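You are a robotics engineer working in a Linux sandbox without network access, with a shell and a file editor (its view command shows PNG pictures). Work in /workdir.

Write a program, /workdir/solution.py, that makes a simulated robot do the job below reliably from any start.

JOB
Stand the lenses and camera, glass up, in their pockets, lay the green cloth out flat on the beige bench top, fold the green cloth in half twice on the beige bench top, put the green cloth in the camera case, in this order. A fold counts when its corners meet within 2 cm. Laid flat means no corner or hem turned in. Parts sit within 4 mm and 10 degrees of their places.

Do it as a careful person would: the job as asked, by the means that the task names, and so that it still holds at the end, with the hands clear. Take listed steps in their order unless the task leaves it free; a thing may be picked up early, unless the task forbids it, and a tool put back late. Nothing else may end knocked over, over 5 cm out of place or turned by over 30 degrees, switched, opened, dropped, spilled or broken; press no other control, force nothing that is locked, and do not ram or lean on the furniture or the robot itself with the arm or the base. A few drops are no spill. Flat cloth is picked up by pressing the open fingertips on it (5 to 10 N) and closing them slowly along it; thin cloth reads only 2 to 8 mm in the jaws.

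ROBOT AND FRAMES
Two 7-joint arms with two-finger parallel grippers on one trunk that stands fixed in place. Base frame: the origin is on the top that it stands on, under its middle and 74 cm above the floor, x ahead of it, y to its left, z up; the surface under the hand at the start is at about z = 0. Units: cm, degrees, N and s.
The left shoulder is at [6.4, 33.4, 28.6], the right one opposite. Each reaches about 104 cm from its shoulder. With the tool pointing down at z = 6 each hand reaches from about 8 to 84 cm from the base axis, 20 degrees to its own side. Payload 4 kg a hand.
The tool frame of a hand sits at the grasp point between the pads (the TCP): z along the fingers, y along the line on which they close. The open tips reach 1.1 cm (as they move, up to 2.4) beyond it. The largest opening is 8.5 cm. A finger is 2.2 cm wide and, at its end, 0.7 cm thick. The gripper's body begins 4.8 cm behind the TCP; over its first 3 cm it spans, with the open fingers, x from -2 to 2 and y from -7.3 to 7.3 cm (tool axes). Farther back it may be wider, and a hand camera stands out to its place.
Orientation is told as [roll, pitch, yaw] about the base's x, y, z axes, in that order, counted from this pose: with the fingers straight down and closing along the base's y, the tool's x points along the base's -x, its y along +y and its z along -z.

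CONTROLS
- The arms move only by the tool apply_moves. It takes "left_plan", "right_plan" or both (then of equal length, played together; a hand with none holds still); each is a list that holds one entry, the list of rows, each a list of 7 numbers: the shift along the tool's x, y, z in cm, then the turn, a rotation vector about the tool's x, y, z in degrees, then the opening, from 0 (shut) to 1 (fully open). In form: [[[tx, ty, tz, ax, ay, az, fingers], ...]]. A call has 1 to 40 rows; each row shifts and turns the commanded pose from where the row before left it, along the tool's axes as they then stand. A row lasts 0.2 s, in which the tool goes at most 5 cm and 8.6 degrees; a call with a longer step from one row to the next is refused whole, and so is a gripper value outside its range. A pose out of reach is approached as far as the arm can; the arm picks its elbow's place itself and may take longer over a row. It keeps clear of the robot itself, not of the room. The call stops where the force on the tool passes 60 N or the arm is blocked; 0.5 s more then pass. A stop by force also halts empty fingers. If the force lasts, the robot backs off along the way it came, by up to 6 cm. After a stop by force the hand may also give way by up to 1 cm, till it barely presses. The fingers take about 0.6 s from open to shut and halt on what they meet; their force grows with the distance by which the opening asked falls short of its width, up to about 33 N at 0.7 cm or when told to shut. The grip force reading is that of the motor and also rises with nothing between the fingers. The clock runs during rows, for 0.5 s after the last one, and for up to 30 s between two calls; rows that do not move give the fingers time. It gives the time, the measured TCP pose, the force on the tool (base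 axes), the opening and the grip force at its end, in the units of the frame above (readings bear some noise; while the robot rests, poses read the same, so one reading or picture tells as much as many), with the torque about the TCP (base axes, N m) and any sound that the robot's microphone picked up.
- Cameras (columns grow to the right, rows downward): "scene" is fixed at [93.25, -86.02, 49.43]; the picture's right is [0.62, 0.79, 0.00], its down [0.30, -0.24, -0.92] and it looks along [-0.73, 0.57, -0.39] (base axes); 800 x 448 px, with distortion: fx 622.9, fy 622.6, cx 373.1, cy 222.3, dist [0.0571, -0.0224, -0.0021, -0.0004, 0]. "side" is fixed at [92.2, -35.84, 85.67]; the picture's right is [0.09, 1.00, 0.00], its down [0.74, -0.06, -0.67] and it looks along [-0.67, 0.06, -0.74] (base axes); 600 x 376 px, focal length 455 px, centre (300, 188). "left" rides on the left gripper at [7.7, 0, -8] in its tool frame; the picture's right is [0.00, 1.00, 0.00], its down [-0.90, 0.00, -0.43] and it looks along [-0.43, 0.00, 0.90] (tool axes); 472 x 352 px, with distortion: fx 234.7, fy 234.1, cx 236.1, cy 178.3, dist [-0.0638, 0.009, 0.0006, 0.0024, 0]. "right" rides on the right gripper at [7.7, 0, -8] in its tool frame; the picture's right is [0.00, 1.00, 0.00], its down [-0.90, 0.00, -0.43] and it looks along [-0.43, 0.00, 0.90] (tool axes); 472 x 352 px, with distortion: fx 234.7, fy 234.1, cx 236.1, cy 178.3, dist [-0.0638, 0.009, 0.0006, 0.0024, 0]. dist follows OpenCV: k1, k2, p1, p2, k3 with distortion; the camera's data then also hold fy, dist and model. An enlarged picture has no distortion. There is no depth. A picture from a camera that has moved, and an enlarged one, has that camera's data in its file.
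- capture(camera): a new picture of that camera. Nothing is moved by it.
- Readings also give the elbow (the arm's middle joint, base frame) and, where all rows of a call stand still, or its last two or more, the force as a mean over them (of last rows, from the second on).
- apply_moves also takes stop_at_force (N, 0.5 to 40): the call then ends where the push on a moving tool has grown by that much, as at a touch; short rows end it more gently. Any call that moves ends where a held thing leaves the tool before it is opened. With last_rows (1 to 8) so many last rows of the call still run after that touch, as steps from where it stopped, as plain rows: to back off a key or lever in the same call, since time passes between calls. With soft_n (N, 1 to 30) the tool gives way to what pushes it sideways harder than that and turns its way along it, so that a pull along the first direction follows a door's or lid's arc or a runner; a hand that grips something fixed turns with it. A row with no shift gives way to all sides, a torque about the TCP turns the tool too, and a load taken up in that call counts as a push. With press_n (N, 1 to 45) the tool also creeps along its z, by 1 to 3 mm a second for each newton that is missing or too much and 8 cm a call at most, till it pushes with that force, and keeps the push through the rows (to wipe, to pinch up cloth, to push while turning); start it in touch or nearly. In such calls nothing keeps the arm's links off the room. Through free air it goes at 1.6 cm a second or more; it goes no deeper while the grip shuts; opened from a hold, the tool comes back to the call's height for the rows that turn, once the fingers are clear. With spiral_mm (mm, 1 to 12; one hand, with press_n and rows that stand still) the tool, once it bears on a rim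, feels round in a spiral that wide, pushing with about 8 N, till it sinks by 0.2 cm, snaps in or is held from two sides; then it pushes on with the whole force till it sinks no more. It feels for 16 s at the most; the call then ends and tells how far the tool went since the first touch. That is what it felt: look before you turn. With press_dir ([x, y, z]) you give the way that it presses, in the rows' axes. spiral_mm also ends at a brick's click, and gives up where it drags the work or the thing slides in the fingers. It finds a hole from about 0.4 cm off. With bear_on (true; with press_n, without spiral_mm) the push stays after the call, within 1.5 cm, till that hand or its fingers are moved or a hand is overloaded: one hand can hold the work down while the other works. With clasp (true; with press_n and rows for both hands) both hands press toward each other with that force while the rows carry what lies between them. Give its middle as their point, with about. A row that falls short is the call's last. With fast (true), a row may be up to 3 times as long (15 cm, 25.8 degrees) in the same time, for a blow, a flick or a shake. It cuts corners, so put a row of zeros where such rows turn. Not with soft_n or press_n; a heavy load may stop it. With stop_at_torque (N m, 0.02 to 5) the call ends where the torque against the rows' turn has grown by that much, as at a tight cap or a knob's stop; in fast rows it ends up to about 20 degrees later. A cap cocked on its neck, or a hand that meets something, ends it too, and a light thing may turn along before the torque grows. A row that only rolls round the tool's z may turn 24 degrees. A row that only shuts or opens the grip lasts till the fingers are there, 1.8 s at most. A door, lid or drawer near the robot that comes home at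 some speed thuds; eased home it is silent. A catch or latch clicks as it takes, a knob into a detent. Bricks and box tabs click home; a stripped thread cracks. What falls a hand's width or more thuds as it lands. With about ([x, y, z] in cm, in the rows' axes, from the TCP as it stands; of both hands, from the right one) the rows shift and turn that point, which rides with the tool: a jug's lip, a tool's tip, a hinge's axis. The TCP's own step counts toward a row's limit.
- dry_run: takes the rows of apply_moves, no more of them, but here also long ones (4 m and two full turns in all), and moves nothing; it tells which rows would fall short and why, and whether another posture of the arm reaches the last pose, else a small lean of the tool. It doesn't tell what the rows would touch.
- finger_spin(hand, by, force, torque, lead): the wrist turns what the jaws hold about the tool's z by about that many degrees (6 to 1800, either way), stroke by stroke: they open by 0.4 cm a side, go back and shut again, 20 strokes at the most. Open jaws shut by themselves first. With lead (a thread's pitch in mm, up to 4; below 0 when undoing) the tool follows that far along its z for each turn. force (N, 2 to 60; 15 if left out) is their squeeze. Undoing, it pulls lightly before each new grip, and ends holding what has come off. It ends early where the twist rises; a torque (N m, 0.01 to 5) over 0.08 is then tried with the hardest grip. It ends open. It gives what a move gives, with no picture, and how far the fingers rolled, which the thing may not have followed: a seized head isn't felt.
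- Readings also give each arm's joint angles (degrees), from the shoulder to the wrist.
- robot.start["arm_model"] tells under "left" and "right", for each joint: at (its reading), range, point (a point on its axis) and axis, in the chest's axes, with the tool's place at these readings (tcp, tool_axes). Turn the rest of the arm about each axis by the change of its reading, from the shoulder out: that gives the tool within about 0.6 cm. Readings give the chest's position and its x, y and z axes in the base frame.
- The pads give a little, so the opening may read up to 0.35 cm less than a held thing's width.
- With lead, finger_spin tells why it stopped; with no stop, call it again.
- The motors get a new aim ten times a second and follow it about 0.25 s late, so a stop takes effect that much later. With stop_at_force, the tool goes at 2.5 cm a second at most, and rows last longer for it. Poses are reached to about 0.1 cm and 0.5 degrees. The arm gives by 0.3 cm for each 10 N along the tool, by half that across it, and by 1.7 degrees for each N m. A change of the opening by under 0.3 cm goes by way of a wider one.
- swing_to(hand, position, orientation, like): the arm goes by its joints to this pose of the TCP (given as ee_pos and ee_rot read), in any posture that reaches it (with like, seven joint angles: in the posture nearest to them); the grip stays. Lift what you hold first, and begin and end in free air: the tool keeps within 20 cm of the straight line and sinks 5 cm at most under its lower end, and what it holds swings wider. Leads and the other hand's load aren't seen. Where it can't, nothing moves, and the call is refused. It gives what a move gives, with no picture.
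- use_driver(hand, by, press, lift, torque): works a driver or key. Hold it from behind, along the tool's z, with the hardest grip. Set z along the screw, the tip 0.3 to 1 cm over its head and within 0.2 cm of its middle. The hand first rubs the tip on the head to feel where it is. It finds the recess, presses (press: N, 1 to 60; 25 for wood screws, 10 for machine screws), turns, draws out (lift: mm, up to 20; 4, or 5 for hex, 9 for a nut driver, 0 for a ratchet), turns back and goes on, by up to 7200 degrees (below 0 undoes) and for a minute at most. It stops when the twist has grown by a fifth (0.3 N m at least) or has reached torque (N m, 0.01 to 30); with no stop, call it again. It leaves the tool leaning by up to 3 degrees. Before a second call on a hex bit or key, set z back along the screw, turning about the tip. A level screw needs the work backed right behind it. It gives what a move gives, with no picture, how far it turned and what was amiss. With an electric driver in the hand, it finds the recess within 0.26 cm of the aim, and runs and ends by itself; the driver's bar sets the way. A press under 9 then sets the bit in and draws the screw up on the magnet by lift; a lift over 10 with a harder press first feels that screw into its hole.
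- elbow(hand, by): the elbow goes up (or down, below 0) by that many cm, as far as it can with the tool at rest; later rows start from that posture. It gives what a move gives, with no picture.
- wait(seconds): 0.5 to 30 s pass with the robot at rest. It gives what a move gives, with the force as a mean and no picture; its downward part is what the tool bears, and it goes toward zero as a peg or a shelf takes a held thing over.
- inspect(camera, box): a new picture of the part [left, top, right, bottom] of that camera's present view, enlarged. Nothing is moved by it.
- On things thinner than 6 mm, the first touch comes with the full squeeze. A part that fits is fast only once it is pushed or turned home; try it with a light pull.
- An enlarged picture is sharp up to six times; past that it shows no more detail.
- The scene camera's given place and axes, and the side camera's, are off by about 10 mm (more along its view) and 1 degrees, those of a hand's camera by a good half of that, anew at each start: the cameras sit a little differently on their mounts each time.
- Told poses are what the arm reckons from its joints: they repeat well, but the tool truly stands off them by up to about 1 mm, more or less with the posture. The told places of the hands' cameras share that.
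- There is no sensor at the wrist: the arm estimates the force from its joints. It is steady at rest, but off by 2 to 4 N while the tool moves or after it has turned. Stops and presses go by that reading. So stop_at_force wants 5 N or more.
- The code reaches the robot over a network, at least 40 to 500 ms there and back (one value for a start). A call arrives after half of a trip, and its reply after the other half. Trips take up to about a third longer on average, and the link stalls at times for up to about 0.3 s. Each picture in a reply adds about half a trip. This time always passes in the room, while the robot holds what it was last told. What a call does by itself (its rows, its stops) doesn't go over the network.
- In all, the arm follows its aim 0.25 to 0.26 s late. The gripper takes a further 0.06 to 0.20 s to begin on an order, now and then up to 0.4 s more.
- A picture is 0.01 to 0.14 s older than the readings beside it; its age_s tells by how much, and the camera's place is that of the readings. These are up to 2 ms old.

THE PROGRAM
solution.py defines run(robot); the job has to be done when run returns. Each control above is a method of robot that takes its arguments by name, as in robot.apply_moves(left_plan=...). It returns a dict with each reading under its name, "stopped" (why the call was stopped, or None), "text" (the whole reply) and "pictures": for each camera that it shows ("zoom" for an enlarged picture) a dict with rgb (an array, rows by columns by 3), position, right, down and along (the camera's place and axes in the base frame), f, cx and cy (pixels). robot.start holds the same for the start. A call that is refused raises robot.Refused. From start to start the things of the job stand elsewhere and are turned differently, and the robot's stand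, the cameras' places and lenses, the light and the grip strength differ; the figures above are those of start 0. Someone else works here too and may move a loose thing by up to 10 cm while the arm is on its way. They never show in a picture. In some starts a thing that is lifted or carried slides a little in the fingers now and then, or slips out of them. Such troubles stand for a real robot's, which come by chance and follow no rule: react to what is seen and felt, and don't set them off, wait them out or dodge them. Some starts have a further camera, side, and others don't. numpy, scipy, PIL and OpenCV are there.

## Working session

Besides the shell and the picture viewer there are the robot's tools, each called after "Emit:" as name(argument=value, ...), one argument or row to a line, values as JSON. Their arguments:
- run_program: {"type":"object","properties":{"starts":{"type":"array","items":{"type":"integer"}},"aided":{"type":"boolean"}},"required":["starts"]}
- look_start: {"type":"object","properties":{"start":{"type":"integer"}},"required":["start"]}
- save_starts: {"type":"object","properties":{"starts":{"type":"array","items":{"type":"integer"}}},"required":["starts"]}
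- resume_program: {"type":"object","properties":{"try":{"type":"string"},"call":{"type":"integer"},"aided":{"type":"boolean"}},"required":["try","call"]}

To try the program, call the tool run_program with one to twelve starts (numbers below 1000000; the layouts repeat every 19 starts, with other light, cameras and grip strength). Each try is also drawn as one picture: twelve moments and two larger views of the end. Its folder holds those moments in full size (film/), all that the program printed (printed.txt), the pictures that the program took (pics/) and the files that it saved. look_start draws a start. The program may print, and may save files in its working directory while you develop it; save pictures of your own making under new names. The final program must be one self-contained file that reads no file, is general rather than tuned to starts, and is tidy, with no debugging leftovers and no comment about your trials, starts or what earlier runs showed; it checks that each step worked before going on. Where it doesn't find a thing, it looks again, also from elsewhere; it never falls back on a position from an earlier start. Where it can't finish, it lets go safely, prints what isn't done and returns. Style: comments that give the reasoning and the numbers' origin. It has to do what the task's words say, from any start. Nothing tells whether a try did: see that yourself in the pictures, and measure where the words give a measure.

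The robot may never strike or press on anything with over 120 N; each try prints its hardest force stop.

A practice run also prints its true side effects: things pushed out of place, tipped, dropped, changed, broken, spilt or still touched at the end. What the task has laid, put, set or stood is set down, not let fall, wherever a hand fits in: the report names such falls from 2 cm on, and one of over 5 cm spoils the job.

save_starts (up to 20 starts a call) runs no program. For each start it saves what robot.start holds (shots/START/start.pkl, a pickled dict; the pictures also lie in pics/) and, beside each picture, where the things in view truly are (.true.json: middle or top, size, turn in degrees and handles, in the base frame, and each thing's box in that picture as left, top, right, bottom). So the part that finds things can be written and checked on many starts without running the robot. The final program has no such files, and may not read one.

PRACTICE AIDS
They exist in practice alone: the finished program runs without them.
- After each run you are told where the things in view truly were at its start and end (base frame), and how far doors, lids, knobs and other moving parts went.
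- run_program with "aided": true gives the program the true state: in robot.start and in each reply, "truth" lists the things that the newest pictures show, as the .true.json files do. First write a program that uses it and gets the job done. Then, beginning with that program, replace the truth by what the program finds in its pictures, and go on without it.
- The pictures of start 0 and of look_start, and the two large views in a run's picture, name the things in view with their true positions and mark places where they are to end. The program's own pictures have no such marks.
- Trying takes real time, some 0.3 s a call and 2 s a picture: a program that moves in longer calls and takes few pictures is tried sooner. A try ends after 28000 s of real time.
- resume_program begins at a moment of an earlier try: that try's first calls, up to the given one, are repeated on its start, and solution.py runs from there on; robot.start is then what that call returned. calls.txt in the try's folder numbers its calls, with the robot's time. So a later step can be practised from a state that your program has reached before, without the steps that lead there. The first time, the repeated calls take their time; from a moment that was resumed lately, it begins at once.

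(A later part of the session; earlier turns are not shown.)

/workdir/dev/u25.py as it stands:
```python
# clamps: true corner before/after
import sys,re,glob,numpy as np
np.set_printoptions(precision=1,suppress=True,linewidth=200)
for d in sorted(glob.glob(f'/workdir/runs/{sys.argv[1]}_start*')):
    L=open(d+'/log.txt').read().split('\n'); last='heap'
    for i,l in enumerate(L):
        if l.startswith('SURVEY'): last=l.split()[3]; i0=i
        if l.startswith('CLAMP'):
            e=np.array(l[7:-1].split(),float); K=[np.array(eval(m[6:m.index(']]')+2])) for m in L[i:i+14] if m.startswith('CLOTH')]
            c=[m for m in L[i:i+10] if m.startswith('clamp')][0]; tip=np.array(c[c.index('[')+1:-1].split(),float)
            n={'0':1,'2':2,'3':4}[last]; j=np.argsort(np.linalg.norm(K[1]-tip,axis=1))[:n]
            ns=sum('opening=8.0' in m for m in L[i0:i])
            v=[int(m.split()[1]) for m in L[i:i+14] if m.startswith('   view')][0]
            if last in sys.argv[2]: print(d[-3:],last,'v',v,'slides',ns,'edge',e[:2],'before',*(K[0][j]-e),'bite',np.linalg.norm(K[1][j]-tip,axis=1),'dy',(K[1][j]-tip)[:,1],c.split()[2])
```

```bash
cd /workdir && cat src/d_clothsee.py src/i_main.py; cat dev/exp15.py dev/resbase.py dev/hook.py; diff dev/src_022/g_pinch.py src/g_pinch.py; diff dev/src_022/h_cloth.py src/h_cloth.py
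```

```text
# ---------------------------------------------------------------- seeing the cloth

def greenness(view):
    """About 0 on bench, case and robot, 0.2 to 0.4 on the cloth; shadows don't change it."""
    red, green, blue = np.moveaxis((view.smooth - 6) / (view.bench_colour() - 6), 2, 0)
    return np.minimum((green - red) / (green + red), 3 * (green - blue) / (green + blue) + 0.08)


OUTLINE_STEP = 0.2
Tip = collections.namedtuple("Tip", "place inward angle")


def cloth_rim(view):
    """The pixels round the largest green patch, or None."""
    green = cv2.resize(greenness(view), None, fx=2, fy=2)
    mask = cv2.morphologyEx((green > 0.075).astype(np.uint8), cv2.MORPH_OPEN, np.ones((3, 3)))
    mask = cv2.morphologyEx(mask, cv2.MORPH_CLOSE, np.ones((5, 5)))  # the sheen on a crease is grey
    count, labels = cv2.connectedComponents(mask)
    sure = np.bincount(labels[green > 0.18], minlength=count)
    sure[0] = 0
    if sure.max() < 600:
        return None
    rims, _ = cv2.findContours((labels == sure.argmax()).astype(np.uint8), cv2.RETR_EXTERNAL,
                               cv2.CHAIN_APPROX_NONE)
    return max(rims, key=len)[:, 0] / 2 - 0.25


class Outline:
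    """The outline of the lying cloth, anticlockwise, in the base frame."""

    def __init__(self, view, rim, z=0.15):
        self.view = view
        self.cut_off = bool(rim.min() < 1 or np.any(rim > view.size - 2))
        points = ndimage.gaussian_filter1d(view.on_plane(rim, z), 1.2, axis=0, mode="wrap")
        moments = cv2.moments(points[:, :2].astype(np.float32))
        self.area = moments["m00"]
        self.middle = np.array([moments["m10"] / self.area, moments["m01"] / self.area, 0])
        if cv2.contourArea(points[:, :2].astype(np.float32), oriented=True) < 0:
            points = points[::-1]
        run = np.r_[0, np.cumsum(length(np.diff(points, axis=0)))]
        even = np.arange(0, run[-1], OUTLINE_STEP)
        self.points = np.c_[np.interp(even, run, points[:, 0]), np.interp(even, run, points[:, 1]),
                            np.zeros(len(even))]

    def angles(self, arm):
        """The inner angle at each point between the chords of that length, and its bisector."""
        steps = int(arm / OUTLINE_STEP)
        ahead, back = (np.roll(self.points, k, axis=0) - self.points for k in (-steps, steps))
        first = np.degrees(np.arctan2(ahead[:, 1], ahead[:, 0]))
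        angle = (np.degrees(np.arctan2(back[:, 1], back[:, 0])) - first) % 360
        return angle, first + angle / 2

    def tips(self, bluntest=140):
        """The points that stick out."""
        wide, inward = self.angles(4.0)
        angle = (wide + self.angles(1.2)[0]) / 2
        least = ndimage.minimum_filter1d(angle, int(4.0 / OUTLINE_STEP), mode="wrap")
        return [Tip(self.points[k], inward[k], angle[k])
                for k in np.flatnonzero((angle == least) & (angle < bluntest))]

    def beside(self, place, along=0.0):
        """The point that lies so far along the outline from the one nearest to a place."""
        k = (length(self.points - place).argmin() + round(along / OUTLINE_STEP)) % len(self.points)
        angle, inward = self.angles(2.0)
        return Tip(self.points[k], inward[k], angle[k])

    def shift_in(self, view, spot):
        """How far a closer view has the outline round a spot shifted: by the arms' errors, a few
        mm. Raises Trouble if it shows something else there."""
        grid = plane_grid(spot[:2] - 8, spot[:2] + 8, 0.1, 0.15)
        pixels = view.pixels(grid)
        usable = view.inside(pixels) & (sample(cv2.dilate(view.fingers(), np.ones((9, 9))), pixels) == 0)
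        green = sample(greenness(view), pixels) > 0.075
        before = np.zeros(np.add(green.shape, 20), np.uint8)
        cv2.fillPoly(before, [np.round(160 * (self.points - grid[0, 0] + 1)[:, 1::-1]).astype(np.int32)], 1, shift=4)
        wrong = 0.01 * cv2.matchTemplate(before.astype(np.float32), green.astype(np.float32), cv2.TM_SQDIFF,
                                         mask=usable.astype(np.float32))  # in cm2
        shifts = -plane_grid((-1, -1), (1.05, 1.05), 0.1, 0)
        best = np.unravel_index((wrong + 1.5 * length(shifts)).argmin(), wrong.shape)
        print("shift_in", shifts[best], wrong[best], 0.01 * usable.sum())
        if wrong[best] > 0.002 * usable.sum():
            raise Trouble("the cloth isn't where it was")
        return shifts[best]

    def farthest(self, way, around=None):
        """The middle of the last 0.8 cm that stick out toward a bearing: of the whole outline, or within
        5 cm of a place. That is 0.4 cm inside a single corner, and between two that nearly meet."""
        away = 0 if around is None else np.maximum(length(self.points - around) - 5, 0)
        far = self.points @ heading(way) - 10 * away
        return self.points[(far > far.max() - 0.8) & (length(self.points - self.points[far.argmax()]) < 4)].mean(axis=0)

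    def corner(self, tip, skip=2.5):
        """The corner in which the two hems at a tip would meet, leaving out their last skip cm."""
        k = length(self.points - tip).argmin()
        stretch = np.arange(skip / OUTLINE_STEP, (skip + 6.5) / OUTLINE_STEP).astype(int)
        hems = [self.points[(k + way * stretch) % len(self.points)] for way in (1, -1)]
        ways = [unit(np.polyfit(stretch, hem, 1)[0]) for hem in hems]
        normals = np.cross(ways, UP)
        place = np.linalg.lstsq(normals, (normals * np.mean(hems, axis=1)).sum(axis=1), rcond=None)[0]
        return Tip(place, bearing(sum(ways)), (bearing(ways[1]) - bearing(ways[0])) % 360)

    def corners(self):
        """The four corners of a cloth that lies about square to the bench: near left, near right,
        far right, far left. Also gives how far the cloth stays from each, which is more than a few
        mm if the corner is turned in."""
        slant = (cv2.minAreaRect(self.points[:, :2].astype(np.float32))[2] + 68) % 90 - 68
        corners = np.array([self.corner(self.farthest(slant + diagonal)).place for diagonal in (135, 225, 315, 45)])
        return corners, length(corners[:, None] - self.points).min(axis=1)

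    def waviness(self, corners):
        """How far the outline strays from the straight lines between these corners."""
        polygon = corners[:, :2].astype(np.float32)
        return max(abs(cv2.pointPolygonTest(polygon, (x, y), True)) for x, y, _ in self.points[::3])


def front_edge(view, y):
    """The x at which the pale bench ends and the darker floor shows, or None."""
    grid = plane_grid((45, y - 25), (75, y + 25), 0.2, 0)
    pixels = view.pixels(grid)
    blue = np.log(sample(view.smooth, pixels)[..., 2])
    usable = view.inside(pixels) & (sample(ndimage.maximum_filter(greenness(view), 5), pixels) < 0.075)
    usable = usable[:-6] & usable[6:]
    drop = ((blue[:-6] - blue[6:]) * usable).sum(axis=1) / np.maximum(usable.sum(axis=1), 120)
    return grid[drop.argmax() + 3, 0, 0] if drop.max() > 0.2 else None


# ---------------------------------------------------------------- the job

def run(robot):
    rig = Rig(robot)
    scene = Scene(rig)
    if not attempt(scene.get_bearings):
        print("Nothing is done: the case wasn't found.")
        return
    stowing, folding = Stowing(scene), Folding(scene)
    stowing.run()
    attempt(lambda: let_go(rig))
    if all(map(scene.seated, SHAPES)):
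        folding.run()
        attempt(folding.put_down)
        attempt(lambda: scene.park("left"))
        attempt(lambda: scene.check_pockets("right"))
        stowing.run()  # in case a part has been knocked since
        attempt(lambda: let_go(rig))
    for hand in HANDS:
        attempt(lambda: scene.park(hand))
    undone = [f"standing the {name} in its pocket" for name in SHAPES if not scene.seated(name)]
    undone += ["laying the cloth flat", "the first fold", "the second fold", "putting the cloth in the case"][folding.stage:]
    print("Not done: " + "; ".join(undone) + "." if undone else "All done.")

_G=Fingers
class Fingers(_G):
    def peek(self,hand='right',at=None):
        self.rig.look(hand,box_points(self.tip(hand)+UP if at is None else at,3.5)); cl()
    def clamp(self,edge):
        log('CLAMP',edge); cl()
        try: _G.clamp(self,edge)
        finally: self.peek()
    def turn_round(self,*a):
        Folding.last='turn'; _G.turn_round(self,*a)
_F=Folding
class Folding(_F):
    last='heap'; forced=False; spin=False
    def hanging(self):
        f=self.fingers
        if self.last in('quarter',): log('HELD',self.last,[f.tip(h).round(2).tolist() for h in HANDS]); f.peek()
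    def corner_below(self,hand):
        c=_F.corner_below(self,hand); log('corner',hand,c); cl(); return c
    def hem_lies_open(self,o,ends):
        if self.spin: self.spin=False; return False
        return _F.hem_lies_open(self,o,ends)
    def judge(self,o):
        s=_F.judge(self,o); t=cl(); c,g=o.corners(); k=np.array(t['own_corners']); D=np.sort(length(k[:,None]-k),axis=1)
        log('SURVEY',self.last,'->',s,'miss %.1f'%(D[:,1].max() if self.last=='halve' else D.max()),'area %.0f'%o.area,'gaps',g,'sides',length(c-np.roll(c,-1,0)),'wav %.2f'%o.waviness(c),c[:,:2].round(1).tolist())
        T=_t.time()-_T0
        if not self.forced:
            if KEY%2==0 and s==FLAT and self.last=='shake_out' and T<TMAX-1700: self.forced=self.spin=True; s=0; log('Looking again: FORCED')
            if KEY%2==1 and s==QUARTERED and T<TMAX-1200: self.forced=True; s=0; log('Looking again: FORCED')
        if T>TMAX and s<QUARTERED or s==0 and T>TMAX-300: raise SystemExit
        return s
def _w(n):
    def f(self,*a):
        Folding.last=n; return getattr(_F,n)(self,*a)
    setattr(Folding,n,f)
for n in 'shake_out lay_again halve quarter pack'.split(): _w(n)
def go(robot):
    global KEY
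    for t in robot.start.get('truth',[]):
        if 'centre' in t: _TR[t['name']]=t
    KEY=layout(); _run(robot); log('END')
TMAX=3200

class _R:
    def __init__(s,robot): s._r=robot; s.start=dict(robot.start); s.Refused=robot.Refused
    def __getattr__(s,n): return getattr(s._r,n)
_FIX={}; _Z=[0]
def zoom(rig,p,half=20,cam=None,tag=''):
    cam=cam or 'scene'
    if cam not in _FIX:
        try: _FIX[cam]=rig.call('capture',camera=cam)['pictures'][cam]
        except Trouble: _FIX[cam]=None
    c=_FIX[cam]
    if c is None: return
    d=np.asarray(p,float)-c['position']; z=d@c['along']; u=c['f']*(d@c['right'])/z+c['cx']; v=c['f']*(d@c['down'])/z+c['cy']; h=half*c['f']/z
    H,W=c['rgb'].shape[:2]; h=min(h,H/1.4-1); u=np.clip(u,h,W-h); v=np.clip(v,.7*h,H-.7*h)
    r=rig.call('inspect',camera=cam,box=[int(u-h),int(v-.7*h),int(u+h),int(v+.7*h)])
    _Z[0]+=1; cv2.imwrite('z%02d_%s.png'%(_Z[0],tag),r['pictures']['zoom']['rgb'][:,:,::-1]); log('   zoom',_Z[0],tag); cl()
def resumed(robot):
    key=np.r_[robot.start['right_ee_pos'],robot.start['left_ee_pos']]
    for t in robot.start.get('truth',[]):
        if 'centre' in t: _TR[t['name']]=t
    cc=_TR['green cloth']['centre']
    e=min(_RES,key=lambda e:length(key-e[2])+length(np.subtract(cc,e[5])))
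    log('RESUMED',e[0],e[1],length(key-e[2]),length(np.subtract(cc,e[5]))); cl()
    r=_R(robot); r.start['pictures']=dict(robot.start['pictures']); r.start['pictures']['left']=robot.capture(camera='left')['pictures']['left']; _N[0]=e[1]+1
    rig=Rig(r); scene=Scene(rig); scene.case=Case(*e[4])
    for h in HANDS: rig.mount[h][:]=e[3][h]
    v=rig.first_view['right']
    return e[0],rig,scene,Outline(v,cloth_rim(v))
_run=run
def run(robot):
    import traceback
    try: go(robot)
    except SystemExit: pass
    except Exception: log('EXC',traceback.format_exc())
def report(f,name,stage):
    f.stage=stage; o=f.survey(); t=cl(); c,g=o.corners(); k=np.array(t['own_corners'])
    D=np.sort(length(k[:,None]-k),axis=1)
    log('SURVEY',name,'->',f.judge(o),'miss %.1f'%(D[:,1].max() if stage==FLAT else D.max()),'area %.0f'%o.area,'gaps',g,'sides',length(c-np.roll(c,-1,0)),'wav %.2f'%o.waviness(c),c[:,:2].round(1).tolist())
    return o

# ---- dev instrumentation
import time as _t, pickle as _pk
np.set_printoptions(precision=2,suppress=True,linewidth=200)
_T0=_t.time(); _N=[0]; _TR={}; _V=[0]
def log(*a):
    with open('log.txt','a') as f: f.write(' '.join(str(x) for x in a)+'\n')
print=log
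_call=Rig.call
def _c(self,name,**k):
    try: r=_call(self,name,**k)
    except Trouble as e:
        log('   ! REFUSED',e); raise
    _N[0]+=1
    for t in r.get('truth',[]):
        if 'centre' in t: _TR[t['name']]=t
    if name not in('capture','inspect','dry_run'):
        hs=[h for h in HANDS if h+'_plan' in k or k.get('hand')==h]
        log('   #%d %.0fs/%.0f %s'%(_N[0],self.state['clock'],_t.time()-_T0,name[:5]),*['%s %s F%s w%.2f g%.0f el%s'%(h[0],np.round(self.pose(h)[0],2),np.round(self.force(h)),self.width(h),self.state[h+'_gripper_force'],np.round(self.state[h+'_elbow'])) for h in hs],(r['stopped'] or '')[:110],*[l for l in r['text'].split('\n') if not l.startswith(('left','right','clock','chest','stopped'))])
    return r
Rig.call=_c
_look=Rig.look
def _l(self,hand,points=None):
    v=_look(self,hand,points); _V[0]+=1; v.n=_V[0]
    pic=dict(next(iter(self.state['pictures'].values())))
    cv2.imwrite('v%03d.png'%v.n,pic.pop('rgb')[:,:,::-1])
    with open('views.pkl','ab') as f: _pk.dump(dict(n=v.n,pic=pic,hand=hand,pose={h:self.pose(h) for h in HANDS},width={h:self.width(h) for h in HANDS},mount=self.mount[hand].copy(),truth=dict(_TR),call=_N[0]),f)
    log('   view',v.n,hand,'#%d'%_N[0])
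    return v
Rig.look=_l
def snap(rig,cam='side'):
    if cam in rig.robot.start['pictures']: rig.call('capture',camera=cam)
def cl():
    t=_TR.get('green cloth')
    if t: log('CLOTH',t['own_corners'],t['top_z'],t['lies_open'],{k:v for k,v in t.items() if k not in('name','centre','corners','own_corners','top_z','lies_open')} or '')
    return t
_LAY={0: [27.1, -67.5], 1: [28.1, -77.1], 2: [24.6, -73.0], 3: [23.2, -37.6], 4: [26.1, -71.9], 5: [21.8, -78.6], 6: [28.1, -74.6], 7: [28.6, -42.7], 8: [22.5, -44.7], 9: [24.8, -38.3], 10: [24.9, -75.2], 11: [27.0, -72.6], 12: [28.9, -43.8], 13: [28.2, -78.8], 14: [22.5, -39.7], 15: [24.3, -77.2], 16: [18.4, -73.6], 17: [23.0, -74.4], 18: [18.5, -43.6]}
def layout():
    c=_TR['green cloth']['centre'][:2]
    return min(_LAY,key=lambda k:length(np.subtract(_LAY[k],c)))
158a159,172
>     def turn_round(self, middle, goal):
>         """Presses the spread cloth at two spots of a diagonal and gives it a quarter turn to the left,
>         while its middle goes to goal."""
>         rig = self.rig
>         ways = {hand: [easy_pose(hand, middle + min(2 * share, 1) * (goal - middle) + 0.4 * UP
>                                  + SIDE[hand] * 14 * heading(45 + 90 * share), tool_axes(90 + 90 * share, lean, -90))
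>                        for share in np.linspace(0, 1, 7)] for hand, lean in (("right", 0), ("left", 20))}
>         for hand, way in ways.items():
>             self.scene.travel(hand, raised(way[0], HOVER), 0.5, other_stays=True)
>         pushes = self.touch_down(dict.fromkeys(ways, ridge_pinch(middle, 0, 0.5)), {hand: way[0] for hand, way in ways.items()})
>         rig.move({hand: [raised(pose, rig.pose(hand)[0][2] - way[0][0][2]) for pose in way[1:]] for hand, way in ways.items()},
>                  speed=8, rest=1, press_n=float(np.mean(list(pushes.values()))))
>         rig.move({hand: [raised(rig.pose(hand), 7)] for hand in HANDS}, speed=10)
> 
166c180
<             (0.8, 1.1, 37, 8.5), (0.8, 1.1, 35, 5.5), (0.8, 1.1, 33, 2.5), (0.8, 1.1, 30, 0))]
---
>             (0.8, 1.1, 37, 8.5), (0.1, 1.1, 35, 5.5), (0.1, 1.1, 33, 2.5), (0.1, 1.1, 30, 0))]
8c8,12
< OVERHANG = 3.9  # of a corner that is to be clamped; 2.6 cm of it come between the pads
---
> OVERHANG = 3.1  # of a corner that is to be clamped: from 3.5 cm on it droops, and the pads would fold it
> # For each stage: the sides as they show in pictures, by how much they may be off, and how far the
> # outline may stray from them. Corners that miss each other by the 2 cm allowed add 1 cm across
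> # the fold, and leave a notch about as deep.
> LOOKS = {FLAT: (35.3, 1.0, 1.3), HALVED: ((35.6, 17.7), (1.3, 1.0), 1.3), QUARTERED: (17.9, 1.2, 1.15)}
21c25
<     HEM_BITE, R1, SWERVE, ROUNDS, APEX, LAND = 2.2, 3.5, -50, 14, 'clamp', 3.6
---
>     HEM_BITE, R1, SWERVE, ROUNDS = 2.2, 3.5, -50, 24
46c50
<                 elif self.nearly_flat(outline) and tries < 3:
---
>                 elif self.hem_lies_open(outline, [FAR_LEFT, FAR_RIGHT]) and tries < 5:
47a52,55
>                 elif self.hem_lies_open(outline, [NEAR_RIGHT, FAR_RIGHT]) and tries < 4:
>                     # Laying opens a hem only if it hangs lowest. The corners pass the board on a circle of 25 cm.
>                     self.middle = np.array([36, self.left_y - 22.5, 0])
>                     self.fingers.turn_round(outline.middle, self.middle)
96d103
<         on_bench = corners[:, 0].max() < self.edge_x + 0.7 and corners[:, 1].max() < self.board_y + 0.5
98,104c105,112
<         in_case = within(self.scene.case.to_own(outline.points), *Case.BAY, 0.6).all()
<         for stage in (self.stage + 1, self.stage):
<             # Corners that miss each other by the 2 cm allowed add 1 cm across the fold and 2 cm along it.
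<             wanted, slack = {UNTIDY: (0, 0), FLAT: (35.3, 1.3), HALVED: ((35.5, 17.4), (1.7, 1.4)),
<                              QUARTERED: (18.1, 1.5), PACKED: (18.1, 1.8)}[stage]
<             if (np.all(abs(sides.reshape(2, 2) - wanted) < slack) and (in_case if stage == PACKED else on_bench or stage == self.stage)
<                     and max(*gaps, outline.waviness(corners)) < (1.3 if stage == FLAT else 1.8)):
---
>         if within(self.scene.case.to_own(outline.points), *Case.BAY, 0.6).all():
>             # The corners were clamped together all the way; a layer that fell out would change the area.
>             kept = self.stage == QUARTERED and 290 < outline.area < 345 and gaps[NEAR_LEFT] < 1.2
>             return PACKED if kept else UNTIDY
>         may_advance = corners[:, 0].max() < self.edge_x + 0.7  # a step counts only on the bench top
>         for stage, (wanted, slack, stray) in LOOKS.items():
>             if (0 <= stage - self.stage <= may_advance and corners[:, 1].max() < self.board_y + 0.5
>                     and np.all(abs(sides.reshape(2, 2) - wanted) < slack) and max(*gaps, outline.waviness(corners)) < stray):
108,109c116,117
<     def nearly_flat(self, outline):
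<         """Whether the far hem lies straight from corner to corner."""
---
>     def hem_lies_open(self, outline, ends):
>         """Whether the cloth is spread, with the hem between these two corners straight and whole."""
111,112c119,120
<         return (outline.area > 0.7 * CLOTH ** 2 and gaps[[FAR_LEFT, FAR_RIGHT]].max() < 2
<                 and abs(length(corners[FAR_LEFT] - corners[FAR_RIGHT]) - CLOTH) < 1.7)
---
>         return (outline.area > 0.7 * CLOTH ** 2 and gaps[ends].max() < 2
>                 and -0.7 < length(np.subtract(*corners[ends])) - CLOTH < 1.7)
185,203c193,205
<         the bench's edge, and clamps it. Gives the last outline."""
<         fingers = self.fingers
<         for _ in range(3):
<             corner = outline.corner(tip, 2.5 if tip[0] < self.edge_x + 1.5 else 5.0)
<             # Pointing inward, the right hand reaches the edge only in front of its own shoulder.
<             goal = np.array([self.edge_x + OVERHANG, np.clip(corner.place[1], -41, min(self.board_y - 15, -26)), 0])
<             if np.all(abs(goal - corner.place) < (0.9, 3, 1)) and abs(wrap(180 - corner.inward)) < 15:
<                 fingers.clamp(np.array([self.edge_x, corner.place[1], 0]))
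<                 return outline
<             if length(corner.place - tip) > 5:
<                 break
<             spot = corner.place + depth * heading(corner.inward)
<             shift = goal - (depth, 0, 0) - spot
<             if fingers.holds("left"):  # it goes along, and leans its wrist away from the right forearm
<                 fingers.carry({"left": [(fingers.tip("left") + (shift[0], 0, 2), tool_axes(180, 25, -90))]})
<             fingers.slide(outline, spot, corner.inward + 90, shift, wrap(180 - corner.inward))
<             outline = self.see("right", goal - (11, 0, 0), 34)
<             tip = outline.farthest(0)
<         raise Trouble("the corner doesn't come to hang over the edge")
---
>         the bench's edge, and clamps it. Gives the outline as it then lay."""
>         inward = outline.corner(tip).inward
>         spot = outline.farthest(inward + 180, tip) + (depth - 0.4) * heading(inward)
>         # Pointing inward, the right hand reaches the edge only in front of its own shoulder.
>         goal = np.array([self.edge_x + OVERHANG, np.clip(tip[1], -41, min(self.board_y - 15, -26)), 0])
>         self.fingers.slide(outline, spot, inward + 90, goal - (depth, 0, 0) - spot, wrap(180 - inward))
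>         outline = self.see("right", goal - (11, 0, 0), 34)
>         beyond = outline.points[outline.points[:, 0] > self.edge_x, 1]
>         print("beyond", len(beyond) and np.ptp(beyond), outline.points[:, 0].max() - self.edge_x)
>         if not len(beyond) or not OVERHANG < np.ptp(beyond) < 3.3 * OVERHANG:  # a square corner is twice as wide as long
>             raise Trouble("the corner doesn't come to hang over the edge")
>         self.fingers.clamp(np.array([self.edge_x, beyond.mean(), 0]))
>         return outline
226a229,230
>         # The left hand gives slack for the slide, and leans its wrist away from the right forearm.
>         fingers.carry({"left": [(fingers.tip("left") + (7, 0, 2), tool_axes(180, 25, -90))]})
232c236
<         if apex.angle > 140 or not 26 < length(apex.place - fingers.tip("left")) < CLOTH + 1:
---
>         if apex.angle > 140 or not 18 < length(apex.place - fingers.tip("left")) < CLOTH + 1:
234,237c238
<         if self.APEX == 'clamp':
<             self.take_corner(outline, apex.place, 7.5)
<         else:
<             self.take_first("right", outline, [edge_pinch(apex.place, apex.inward, 2.4)])
---
>         self.take_corner(outline, apex.place, 7.5)
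255a257,258
>             if length(tail.place - at_height(fingers.tip("right"), 0)) < 17:  # side by side, the hands need 15 cm
>                 break
325c328
<         left, right = left + skew @ (inset - (0.3, 0, 0)), right + self.LAND * skew @ heading(135)
---
>         left, right = left + skew @ (inset + (0.8, 0, 0)), right + skew @ (-2.55, 1.35, 0)
```

```bash
cd /workdir/dev && cat u19.py u24.py; grep -h SURVEY ../runs/023_start*/log.txt | grep -E 'halve|quarter|pack' | cut -c1-120 | sort -k2,2 -k6,6n
```

```text
# crops of each SURVEY view of the given starts
from dv import *
import re
ims=[]; keys=sys.argv[2].split(',')
for s in sys.argv[3:]:
    d=f'/workdir/runs/{sys.argv[1]}_start{s}'; V=views(d.split('/')[-1])
    for l in open(d+'/log.txt'):
        m=re.match(r'\s+view (\d+)',l)
        if m: n=int(m[1])
        if l.startswith('CLOTH'): k=np.array(eval(l[6:l.index(']]')+2])); op=l.split(']]')[1].split()[1]
        if l.startswith('SURVEY') and l.split()[1][:3] in keys:
            v=V[n]; im=v.rgb[:,:,::-1].copy(); r=cloth_rim(v); lo,hi=r.min(0),r.max(0); h=(hi-lo).max()/2+8; c=(lo+hi)/2; S=310/(2*h)
            im=cv2.warpAffine(im,np.array([[S,0,155-S*c[0]],[0,S,155-S*c[1]]]),(310,310),flags=cv2.INTER_CUBIC)
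            im=np.clip(im*(150/np.median(im[130:180,130:180,1])),0,255).astype(np.uint8)
            dots(im,(v.pixels(k)-c)*S+155,(0,0,255),r=2)
            w=l.split(); cv2.putText(im,f'{s} {w[1][:4]}>{w[3]} {op}',(70,160),0,.6,(0,0,0),2); ims.append(im)
mont([cv2.resize(i,(260,260),interpolation=cv2.INTER_AREA) for i in ims],"/workdir/dev/m.png",6,260,260)
# given views: u24.py RUN start:n,n,n ... ; true corners in red
from dv import *
ims=[]
for a in sys.argv[2:]:
    s,ns=a.split(':'); V=views(f'{sys.argv[1]}_start{s}')
    for n in ns.split(','):
        v=V[int(n)]; im=v.rgb[:,:,::-1].copy(); S=472/im.shape[1]; im=cv2.resize(im,(472,352))
        t=v.truth.get('green cloth') if hasattr(v,'truth') else None
        if t: dots(im,v.pixels(np.array(t['own_corners']))*S,(0,0,255),r=2)
        cv2.putText(im,f'{s}:{n}',(5,20),0,.7,(0,0,255),2); ims.append(im)
mont(ims,'/workdir/dev/m.png',4,390,290)
SURVEY halve -> 2 miss 0.3 area 641 gaps [0.3  0.28 0.81 0.26] sides [35.47 18.09 36.23 18.13] wav 0.88 [[43.7, -14.8], 
SURVEY halve -> 2 miss 0.4 area 635 gaps [0.16 0.41 0.31 0.12] sides [35.63 17.77 36.08 17.6 ] wav 0.49 [[43.8, -15.2], 
SURVEY halve -> 2 miss 0.4 area 643 gaps [0.44 0.19 0.37 0.21] sides [35.7  18.13 36.1  18.24] wav 0.81 [[43.5, -22.2], 
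SURVEY halve -> 2 miss 0.5 area 636 gaps [0.25 0.23 0.09 0.28] sides [35.63 18.3  35.82 17.64] wav 0.71 [[43.5, -22.5], 
SURVEY halve -> 2 miss 0.6 area 635 gaps [0.29 0.46 0.23 0.42] sides [35.77 17.6  35.99 17.8 ] wav 0.48 [[43.8, -15.1], 
SURVEY halve -> 2 miss 0.6 area 638 gaps [0.39 0.35 0.05 0.36] sides [35.74 18.29 35.81 17.77] wav 0.79 [[43.5, -22.1], 
SURVEY halve -> 2 miss 0.7 area 638 gaps [0.27 0.46 0.32 0.46] sides [35.31 18.02 36.12 17.87] wav 0.65 [[43.7, -15.1], 
SURVEY halve -> 2 miss 0.8 area 637 gaps [0.22 0.3  0.19 0.22] sides [35.89 17.91 35.77 17.81] wav 0.58 [[43.0, -22.0], 
SURVEY halve -> 2 miss 0.9 area 635 gaps [0.33 0.26 0.55 0.26] sides [35.75 18.15 35.94 17.77] wav 0.63 [[44.1, -22.7], 
SURVEY halve -> 2 miss 0.9 area 636 gaps [0.41 0.2  0.29 0.62] sides [35.18 17.61 36.22 17.54] wav 0.93 [[43.3, -22.5], 
SURVEY halve -> 2 miss 1.2 area 633 gaps [0.37 0.3  0.41 0.2 ] sides [35.63 17.89 35.99 17.53] wav 0.55 [[44.3, -21.8], 
SURVEY halve -> 2 miss 1.2 area 637 gaps [0.18 0.26 1.14 0.76] sides [35.4  18.02 36.8  17.1 ] wav 0.74 [[44.6, -15.5], 
SURVEY halve -> 2 miss 1.2 area 642 gaps [0.31 0.38 0.17 0.12] sides [35.87 18.2  36.17 18.12] wav 0.85 [[43.2, -22.3], 
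SURVEY halve -> 2 miss 1.3 area 631 gaps [0.24 0.32 0.6  0.38] sides [35.32 18.16 36.02 17.71] wav 0.77 [[44.0, -22.8], 
SURVEY halve -> 2 miss 1.3 area 643 gaps [0.32 0.27 0.36 0.25] sides [35.98 18.36 36.24 17.78] wav 0.48 [[43.3, -22.4], 
SURVEY halve -> 2 miss 1.4 area 635 gaps [0.45 0.31 0.61 0.42] sides [35.43 18.24 35.99 17.67] wav 0.82 [[44.3, -22.8], 
SURVEY halve -> 2 miss 1.5 area 633 gaps [0.4  0.36 0.29 0.32] sides [35.54 18.23 35.86 17.8 ] wav 0.82 [[44.0, -22.6], 
SURVEY halve -> 2 miss 2.1 area 639 gaps [0.35 0.16 0.08 0.2 ] sides [35.59 17.78 35.88 18.19] wav 0.82 [[43.5, -22.1], 
SURVEY halve -> 2 miss 3.1 area 632 gaps [0.34 0.24 0.61 0.49] sides [35.66 18.02 36.15 17.24] wav 0.73 [[43.4, -22.2], 
SURVEY pack -> 4 miss 1.2 area 331 gaps [0.8  0.11 0.1  0.15] sides [18.61 17.57 18.25 18.17] wav 0.66 [[30.5, 30.4], [3
SURVEY pack -> 4 miss 1.3 area 335 gaps [0.99 0.13 0.08 0.21] sides [18.75 17.75 18.1  18.54] wav 0.75 [[30.2, 30.4], [3
SURVEY pack -> 4 miss 1.3 area 336 gaps [1.06 0.56 0.15 0.38] sides [18.72 17.97 18.2  18.86] wav 0.80 [[30.6, 1.0], [30
SURVEY pack -> 4 miss 1.4 area 332 gaps [1.04 0.19 0.06 0.24] sides [18.84 17.6  18.27 18.3 ] wav 0.69 [[30.0, 0.3], [31
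SURVEY pack -> 0 miss 1.6 area 336 gaps [1.23 0.21 0.13 0.27] sides [19.45 17.71 18.28 17.86] wav 0.84 [[30.2, 31.4], [3
SURVEY pack -> 0 miss 1.7 area 344 gaps [1.36 0.49 0.08 0.2 ] sides [19.22 18.15 18.34 18.82] wav 1.15 [[30.5, 1.0], [30
SURVEY pack -> 4 miss 1.7 area 333 gaps [1.04 0.2  0.19 0.19] sides [18.24 17.98 18.22 18.64] wav 0.77 [[30.8, 0.9], [30
SURVEY pack -> 0 miss 2.3 area 342 gaps [1.28 0.27 0.08 0.25] sides [19.12 17.24 18.29 19.08] wav 1.03 [[30.6, 1.0], [31
SURVEY pack -> 4 miss 2.3 area 331 gaps [0.73 0.24 0.09 0.27] sides [18.62 17.75 18.28 18.02] wav 0.35 [[31.0, 0.5], [30
SURVEY pack -> 0 miss 2.6 area 334 gaps [1.28 1.13 0.07 0.16] sides [18.71 17.79 18.29 18.57] wav 1.03 [[30.7, 1.2], [29
SURVEY pack -> 0 miss 2.6 area 342 gaps [1.35 0.13 0.07 0.28] sides [19.51 17.69 18.16 19.06] wav 1.14 [[30.2, 1.3], [30
SURVEY pack -> 0 miss 2.8 area 338 gaps [1.4  0.07 0.04 0.24] sides [19.24 17.81 18.34 18.3 ] wav 1.16 [[31.1, 1.4], [29
SURVEY pack -> 0 miss 3.3 area 337 gaps [1.36 0.09 0.31 0.4 ] sides [19.17 17.83 18.63 18.66] wav 0.95 [[30.7, 0.9], [30
SURVEY quarter -> 3 miss 1.0 area 327 gaps [0.24 0.27 0.59 0.31] sides [18.68 18.29 18.05 17.77] wav 0.36 [[39.2, -25.0]
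SURVEY quarter -> 3 miss 1.1 area 326 gaps [0.2  0.28 0.6  0.23] sides [18.23 18.14 18.31 17.8 ] wav 0.46 [[38.4, -17.2]
SURVEY quarter -> 3 miss 1.2 area 323 gaps [0.34 0.09 0.28 0.26] sides [18.41 17.81 18.24 17.71] wav 0.27 [[39.1, -16.8]
SURVEY quarter -> 3 miss 1.2 area 324 gaps [0.15 0.24 0.57 0.23] sides [18.31 17.93 18.09 17.93] wav 0.31 [[38.5, -25.6]
SURVEY quarter -> 3 miss 1.3 area 326 gaps [0.42 0.26 0.66 0.25] sides [18.16 18.07 18.38 17.94] wav 0.39 [[37.7, -23.9]
SURVEY quarter -> 3 miss 1.3 area 327 gaps [0.07 0.24 0.4  0.07] sides [18.34 17.81 18.94 16.77] wav 0.43 [[37.9, -24.5]
SURVEY quarter -> 3 miss 1.4 area 329 gaps [0.19 0.23 1.09 0.2 ] sides [18.52 17.66 18.87 17.91] wav 0.62 [[38.3, -19.5]
SURVEY quarter -> 3 miss 1.4 area 332 gaps [0.22 0.34 0.86 0.23] sides [18.78 18.39 18.62 18.03] wav 0.72 [[38.9, -25.6]
SURVEY quarter -> 3 miss 1.6 area 328 gaps [0.53 0.13 0.76 0.07] sides [18.64 18.12 17.91 18.06] wav 0.54 [[39.8, -24.9]
SURVEY quarter -> 0 miss 1.7 area 330 gaps [0.23 0.13 1.15 0.25] sides [18.3  18.13 18.88 17.88] wav 0.71 [[38.4, -14.9]
SURVEY quarter -> 3 miss 1.7 area 331 gaps [0.14 0.15 0.69 0.11] sides [18.16 18.02 18.67 17.91] wav 0.51 [[37.0, -26.3]
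SURVEY quarter -> 3 miss 1.9 area 330 gaps [0.2  0.2  0.78 0.25] sides [18.47 18.31 18.8  17.85] wav 0.64 [[38.9, -23.9]
SURVEY quarter -> 3 miss 1.9 area 331 gaps [0.46 0.13 0.85 0.33] sides [18.74 18.47 18.08 18.1 ] wav 0.70 [[39.2, -25.9]
SURVEY quarter -> 0 miss 2.0 area 325 gaps [0.11 0.12 1.5  0.51] sides [17.87 18.35 19.42 15.33] wav 1.39 [[45.1, -14.6]
SURVEY quarter -> 3 miss 2.0 area 328 gaps [0.11 0.49 0.36 0.2 ] sides [18.41 18.33 17.98 17.93] wav 0.31 [[39.1, -22.2]
SURVEY quarter -> 3 miss 2.4 area 330 gaps [0.16 0.2  0.85 0.17] sides [18.46 18.15 18.7  17.89] wav 0.59 [[38.5, -24.0]
SURVEY quarter -> 3 miss 3.4 area 312 gaps [0.72 0.32 0.58 0.5 ] sides [17.74 18.11 17.18 18.29] wav 0.55 [[39.0, -27.0]
SURVEY quarter -> 3 miss 3.5 area 332 gaps [0.3  0.17 1.12 0.05] sides [18.32 18.15 18.71 17.83] wav 0.84 [[39.3, -24.5]
SURVEY quarter -> 3 miss 3.8 area 328 gaps [0.06 0.2  0.88 0.22] sides [18.2  18.23 18.43 17.81] wav 0.73 [[37.6, -22.6]
```

```bash
cd /workdir/dev && python3 u19.py 023 sha,lay,hal,qua,pac 130 138 139
```

```text
(no output)
```

View /workdir/dev/m.png

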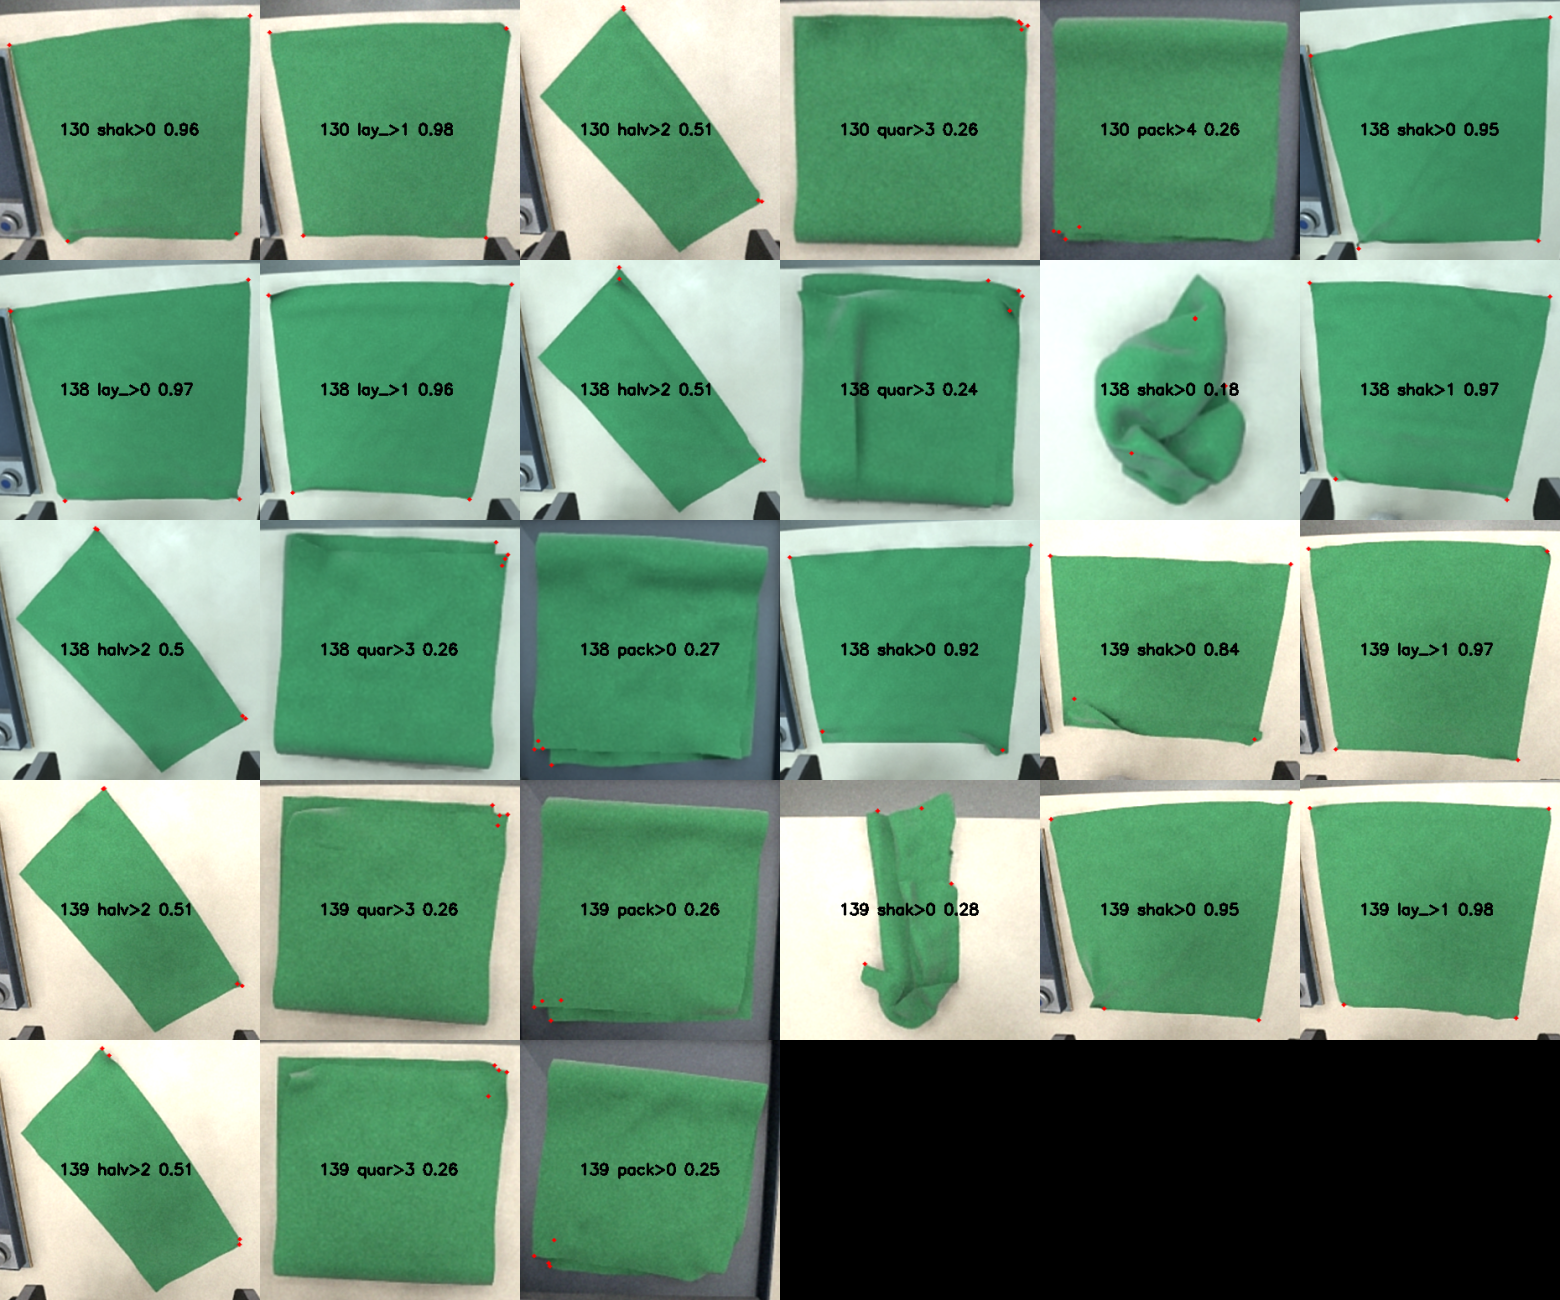

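```bash
cd /workdir/dev && python3 u25.py 023 0; echo; python3 u25.py 022 0; grep -E 'beyond|apex|CLAMP' ../runs/023_start142/log.txt | cut -c1-150
```

```text
124 0 v 53 slides 1 edge [ 57.4 -41.1] before [ 2.4  0.5 -1.8] bite [2.5] dy [0.4] 0.15
124 0 v 87 slides 1 edge [ 57.4 -40.5] before [ 2.4  0.7 -1.5] bite [1.4] dy [0.4] 0.15
125 0 v 52 slides 1 edge [ 57.2 -41.1] before [ 2.4  0.8 -2.2] bite [3.] dy [0.7] 0.17
126 0 v 52 slides 1 edge [ 57.2 -39.7] before [ 2.5 -0.5  0.1] bite [0.9] dy [-0.3] 0.17
126 0 v 75 slides 1 edge [ 57.2 -38.4] before [ 2.4 -0.1 -1.9] bite [2.] dy [0.1] 0.17
127 0 v 60 slides 1 edge [ 57.2 -41.5] before [ 2.6  0.4 -1.9] bite [2.8] dy [0.2] 0.16
127 0 v 83 slides 1 edge [ 57.2 -40.6] before [ 2.3  0.8 -0.5] bite [2.4] dy [1.] 0.16
127 0 v 95 slides 1 edge [ 57.2 -40.6] before [ 2.1  1.  -1.2] bite [2.3] dy [1.1] 0.16
128 0 v 54 slides 1 edge [ 57.4 -34.9] before [ 2.6  0.6 -1.2] bite [1.9] dy [0.5] 0.16
129 0 v 85 slides 1 edge [ 57.4 -41.4] before [ 2.8  0.1 -1.2] bite [0.2] dy [-0.] 0.16
129 0 v 110 slides 1 edge [ 57.4 -40.5] before [ 2.2 -0.2 -1.8] bite [2.2] dy [-0.2] 0.16
130 0 v 52 slides 1 edge [ 57.6 -40.8] before [ 2.6  0.4 -1.3] bite [0.5] dy [0.3] 0.15
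135 0 v 52 slides 1 edge [ 57.4 -41.6] before [ 2.4  1.6 -2.8] bite [2.8] dy [1.2] 0.21
136 0 v 62 slides 1 edge [ 57.4 -35.6] before [2.  0.4 0. ] bite [0.7] dy [0.4] 0.12
136 0 v 88 slides 1 edge [ 57.4 -37.5] before [-0.7  1.5  0.1] bite [2.1] dy [1.5] 0.16
138 0 v 52 slides 1 edge [ 57.4 -40.2] before [ 2.4  0.6 -0.4] bite [1.5] dy [0.5] 0.15
138 0 v 80 slides 1 edge [ 57.4 -40.9] before [ 2.5  0.1 -0.7] bite [1.9] dy [0.1] 0.15
138 0 v 104 slides 1 edge [ 57.4 -41.2] before [ 0.9  0.2 -2.7] bite [0.5] dy [0.3] 0.15
139 0 v 61 slides 1 edge [ 57.6 -41.3] before [ 2.4  0.3 -2.1] bite [0.7] dy [0.6] 0.2
139 0 v 93 slides 1 edge [ 57.6 -40.6] before [2.6 0.3 0.1] bite [1.2] dy [0.5] 0.16
142 0 v 53 slides 1 edge [ 57.2 -35.8] before [1.8 0.6 0.3] bite [0.5] dy [0.5] 0.0
142 0 v 76 slides 1 edge [ 57.2 -35.4] before [1.8 0.6 0.4] bite [0.6] dy [0.6] 0.0
142 0 v 88 slides 1 edge [ 57.2 -39.5] before [ 2.3 -1.5 -0.3] bite [1.8] dy [-1.4] 0.2

112 0 v 22 slides 1 edge [ 57.2 -39.3] before [ 2.3 -1.5 -3.5] bite [2.4] dy [-2.] 0.15
113 0 v 23 slides 1 edge [ 57.2 -40.9] before [ 2.6  0.1 -1.7] bite [1.8] dy [0.1] 0.15
114 0 v 22 slides 1 edge [ 57.6 -39.9] before [ 2.3 -0.9 -3.5] bite [1.3] dy [-0.9] 0.17
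115 0 v 25 slides 1 edge [ 57.4 -40.3] before [ 2.5 -0.1 -2.9] bite [1.5] dy [-0.2] 0.18
116 0 v 23 slides 1 edge [ 57.4 -39.6] before [ 1.9 -0.4 -3.6] bite [0.9] dy [-0.2] 0.17
117 0 v 24 slides 2 edge [ 57.2 -32.5] before [ 2.7 -0.2 -0.6] bite [1.9] dy [-0.3] 0.17
118 0 v 22 slides 1 edge [ 57.6 -40.8] before [ 2.4 -0.5 -3.6] bite [1.5] dy [0.4] 0.2
119 0 v 23 slides 1 edge [ 57.2 -42. ] before [ 2.4  0.9 -3.7] bite [1.2] dy [1.] 0.17
119 0 v 39 slides 2 edge [ 57.2 -40.1] before [ 3.5 -0.3  1.4] bite [1.4] dy [0.2] 0.21
120 0 v 36 slides 2 edge [ 57.2 -37.4] before [ 2.7  0.1 -0.2] bite [1.9] dy [-0.1] 0.16
121 0 v 22 slides 1 edge [ 57.2 -39.5] before [ 2.6  0.3 -2.4] bite [2.9] dy [0.4] 0.16
122 0 v 26 slides 2 edge [ 57.2 -39.8] before [ 2.3  1.2 -0.2] bite [1.7] dy [1.] 0.17
apex Tip(place=array([ 52.33, -36.99,   0.  ]), inward=np.float64(180.98624245139754), angle=np.float64(110.96790582666253)) 24.502620958913578
beyond 4.18885032270061 1.6217664521280284
CLAMP [ 57.2  -35.76   0.  ]
apex Tip(place=array([ 45.59, -42.06,   0.  ]), inward=np.float64(166.88054565279782), angle=np.float64(102.71400669151112)) 25.19638492749008
beyond 1.1758904866064626 0.4669028369902293
apex Tip(place=array([ 46.86, -41.55,   0.  ]), inward=np.float64(169.24110219174963), angle=np.float64(99.37334312953081)) 25.09974452847363
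beyond 1.0436222859445579 0.4073983619810946
apex Tip(place=array([ 51.39, -37.2 ,   0.  ]), inward=np.float64(178.61666859477688), angle=np.float64(104.12625056847978)) 24.110167479162264
beyond 3.9242761026337405 1.688210120937569
CLAMP [ 57.2  -35.38   0.  ]
apex Tip(place=array([ 51.81, -40.23,   0.  ]), inward=np.float64(178.5588870699732), angle=np.float64(118.1199751824309)) 26.522136634851265
beyond 7.310634977843286 2.1487898724456755
CLAMP [ 57.2  -39.53   0.  ]
```

```bash
cd /workdir/dev && grep -n -A16 '^apex' ../runs/023_start142/log.txt | cut -c1-200 | head -40; python3 u24.py 023 142:50,51,52,53 129:84,85 130:51,52 139:60,61 126:51,52 125:51,52 127:59,60
```

```text
200:apex Tip(place=array([ 52.33, -36.99,   0.  ]), inward=np.float64(180.98624245139754), angle=np.float64(110.96790582666253)) 24.502620958913578
201-take {'right': Pinch(spot=array([ 44.89, -36.76,   0.  ]), way=268.19459929011197, opening=8.0, at_edge=False, drop=0.0, route=())} 1.54756328671464 [(array([ 0., -0.,  0.]), 178.194599290112)]
202-   #148 322s/783 apply r [ 44.86 -36.73   6.2 ] F[ 0.  1. -1.] w8.00 g0 el[ 29. -34.  64.] 
203-   view 51 right #149
204-shift_in [ 0.1  0.1 -0. ] 0.78999996 225.79
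205-   #150 324s/790 apply r [ 44.98 -36.69   1.98] F[-1.  2. -1.] w8.00 g0 el[ 32. -35.  62.] 
206-   #151 326s/797 apply r [ 45.06 -36.66   1.29] F[-2.  1.  8.] w8.11 g3 el[ 33. -35.  61.] 
207-   #152 328s/809 apply r [ 52.77 -36.83   1.27] F[-4.  3.  6.] w8.11 g3 el[ 36. -35.  58.] 
208-   #153 329s/812 apply r [ 52.94 -36.9    2.73] F[1. 2. 1.] w8.00 g0 el[ 35. -35.  59.] stopped in row 2 (right hand): the held thing left the tool; the commanded pose is now the measured one
209-   #154 332s/828 apply r [ 44.33 -37.    23.81] F[-1.  2. -2.] w8.46 g0 el[  9. -34.  71.] 
210-   view 52 right #155
211-beyond 4.18885032270061 1.6217664521280284
212-CLAMP [ 57.2  -35.76   0.  ]
213-CLOTH [[35.8, -18.9, 3.7], [59.0, -35.2, 0.3], [30.5, -53.7, 0.1], [46.6, -40.1, 0.1]] 4.9 0.49 
214-   #156 337s/857 apply r [ 58.15 -35.79   6.71] F[-0.  0. -2.] w8.46 g0 el[ 43. -29.  48.] 
215-   #157 342s/885 apply r [ 58.51 -35.75   3.25] F[ 0.  2. -2.] w0.00 g19 el[ 46. -31.  42.] 
216-clamp right 0.0 18.6 [ 57.3  -35.73   1.17]
--
260:apex Tip(place=array([ 45.59, -42.06,   0.  ]), inward=np.float64(166.88054565279782), angle=np.float64(102.71400669151112)) 25.19638492749008
261-take {'right': Pinch(spot=array([ 38.34, -40.48,   0.  ]), way=258.9516521343219, opening=8.0, at_edge=False, drop=0.0, route=())} 1.8678964085193324 [(array([ 0., -0.,  0.]), 168.9516521343219)]
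262-   #189 428s/1201 apply r [ 38.28 -40.37   6.23] F[1. 2. 0.] w8.03 g0 el[ 25. -39.  66.] 
263-   view 59 right #190
264-shift_in [ 0.1  0.1 -0. ] 0.78999996 230.28
265-   #191 430s/1208 apply r [ 38.46 -40.36   1.97] F[2. 4. 0.] w8.00 g0 el[ 29. -40.  63.] 
266-   #192 432s/1214 apply r [ 38.53 -40.36   1.29] F[-0.  3.  9.] w8.15 g4 el[ 30. -40.  62.] 
267-   #193 435s/1232 apply r [ 52.71 -40.62   1.21] F[-4.  6.  8.] w8.23 g5 el[ 35. -40.  58.] 
268-   #194 436s/1236 apply r [ 52.99 -40.77   2.67] F[ 1.  1. -2.] w8.03 g0 el[ 34. -40.  59.] stopped in row 2 (right hand): the held thing left the tool; the commanded pose is now the measured one
269-   #195 440s/1247 apply r [ 44.41 -40.93  23.9 ] F[1. 2. 0.] w8.50 g0 el[  9. -35.  71.] 
270-   view 60 right #196
271-beyond 1.1758904866064626 0.4669028369902293
272-Looking again: the corner doesn't come to hang over the edge.
273-   #197 442s/1255 apply r [ 44.36 -51.01  29.84] F[-0.  2. -1.] w4.10 g0 el[ 10. -36.  70.] 
274-   #198 447s/1282 apply l [ 25.92 -25.83   5.07] F[-0.  1. -1.] w0.16 g25 el[23.  7. 57.] 
275-   #199 449s/1291 apply l [ 22.92 -25.88  11.83] F[-1.  1. -4.] w4.06 g0 el[19. 10. 61.] 
276-   #200 454s/1296 apply l [40.   15.03 30.15] F[-1.  1. -2.] w8.50 g0 el[15. 31. 70.] 
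--
318:apex Tip(place=array([ 46.86, -41.55,   0.  ]), inward=np.float64(169.24110219174963), angle=np.float64(99.37334312953081)) 25.09974452847363
319-take {'right': Pinch(spot=array([ 39.53, -40.26,   0.  ]), way=261.07222873558067, opening=8.0, at_edge=False, drop=0.0, route=())} 1.8061403768842073 [(array([ 0., -0.,  0.]), 171.07222873558067)
320-   #231 533s/1606 apply r [ 39.55 -40.29   6.22] F[ 1.  1. -0.] w8.03 g0 el[ 25. -44.  65.] 
321-   view 66 right #232
```

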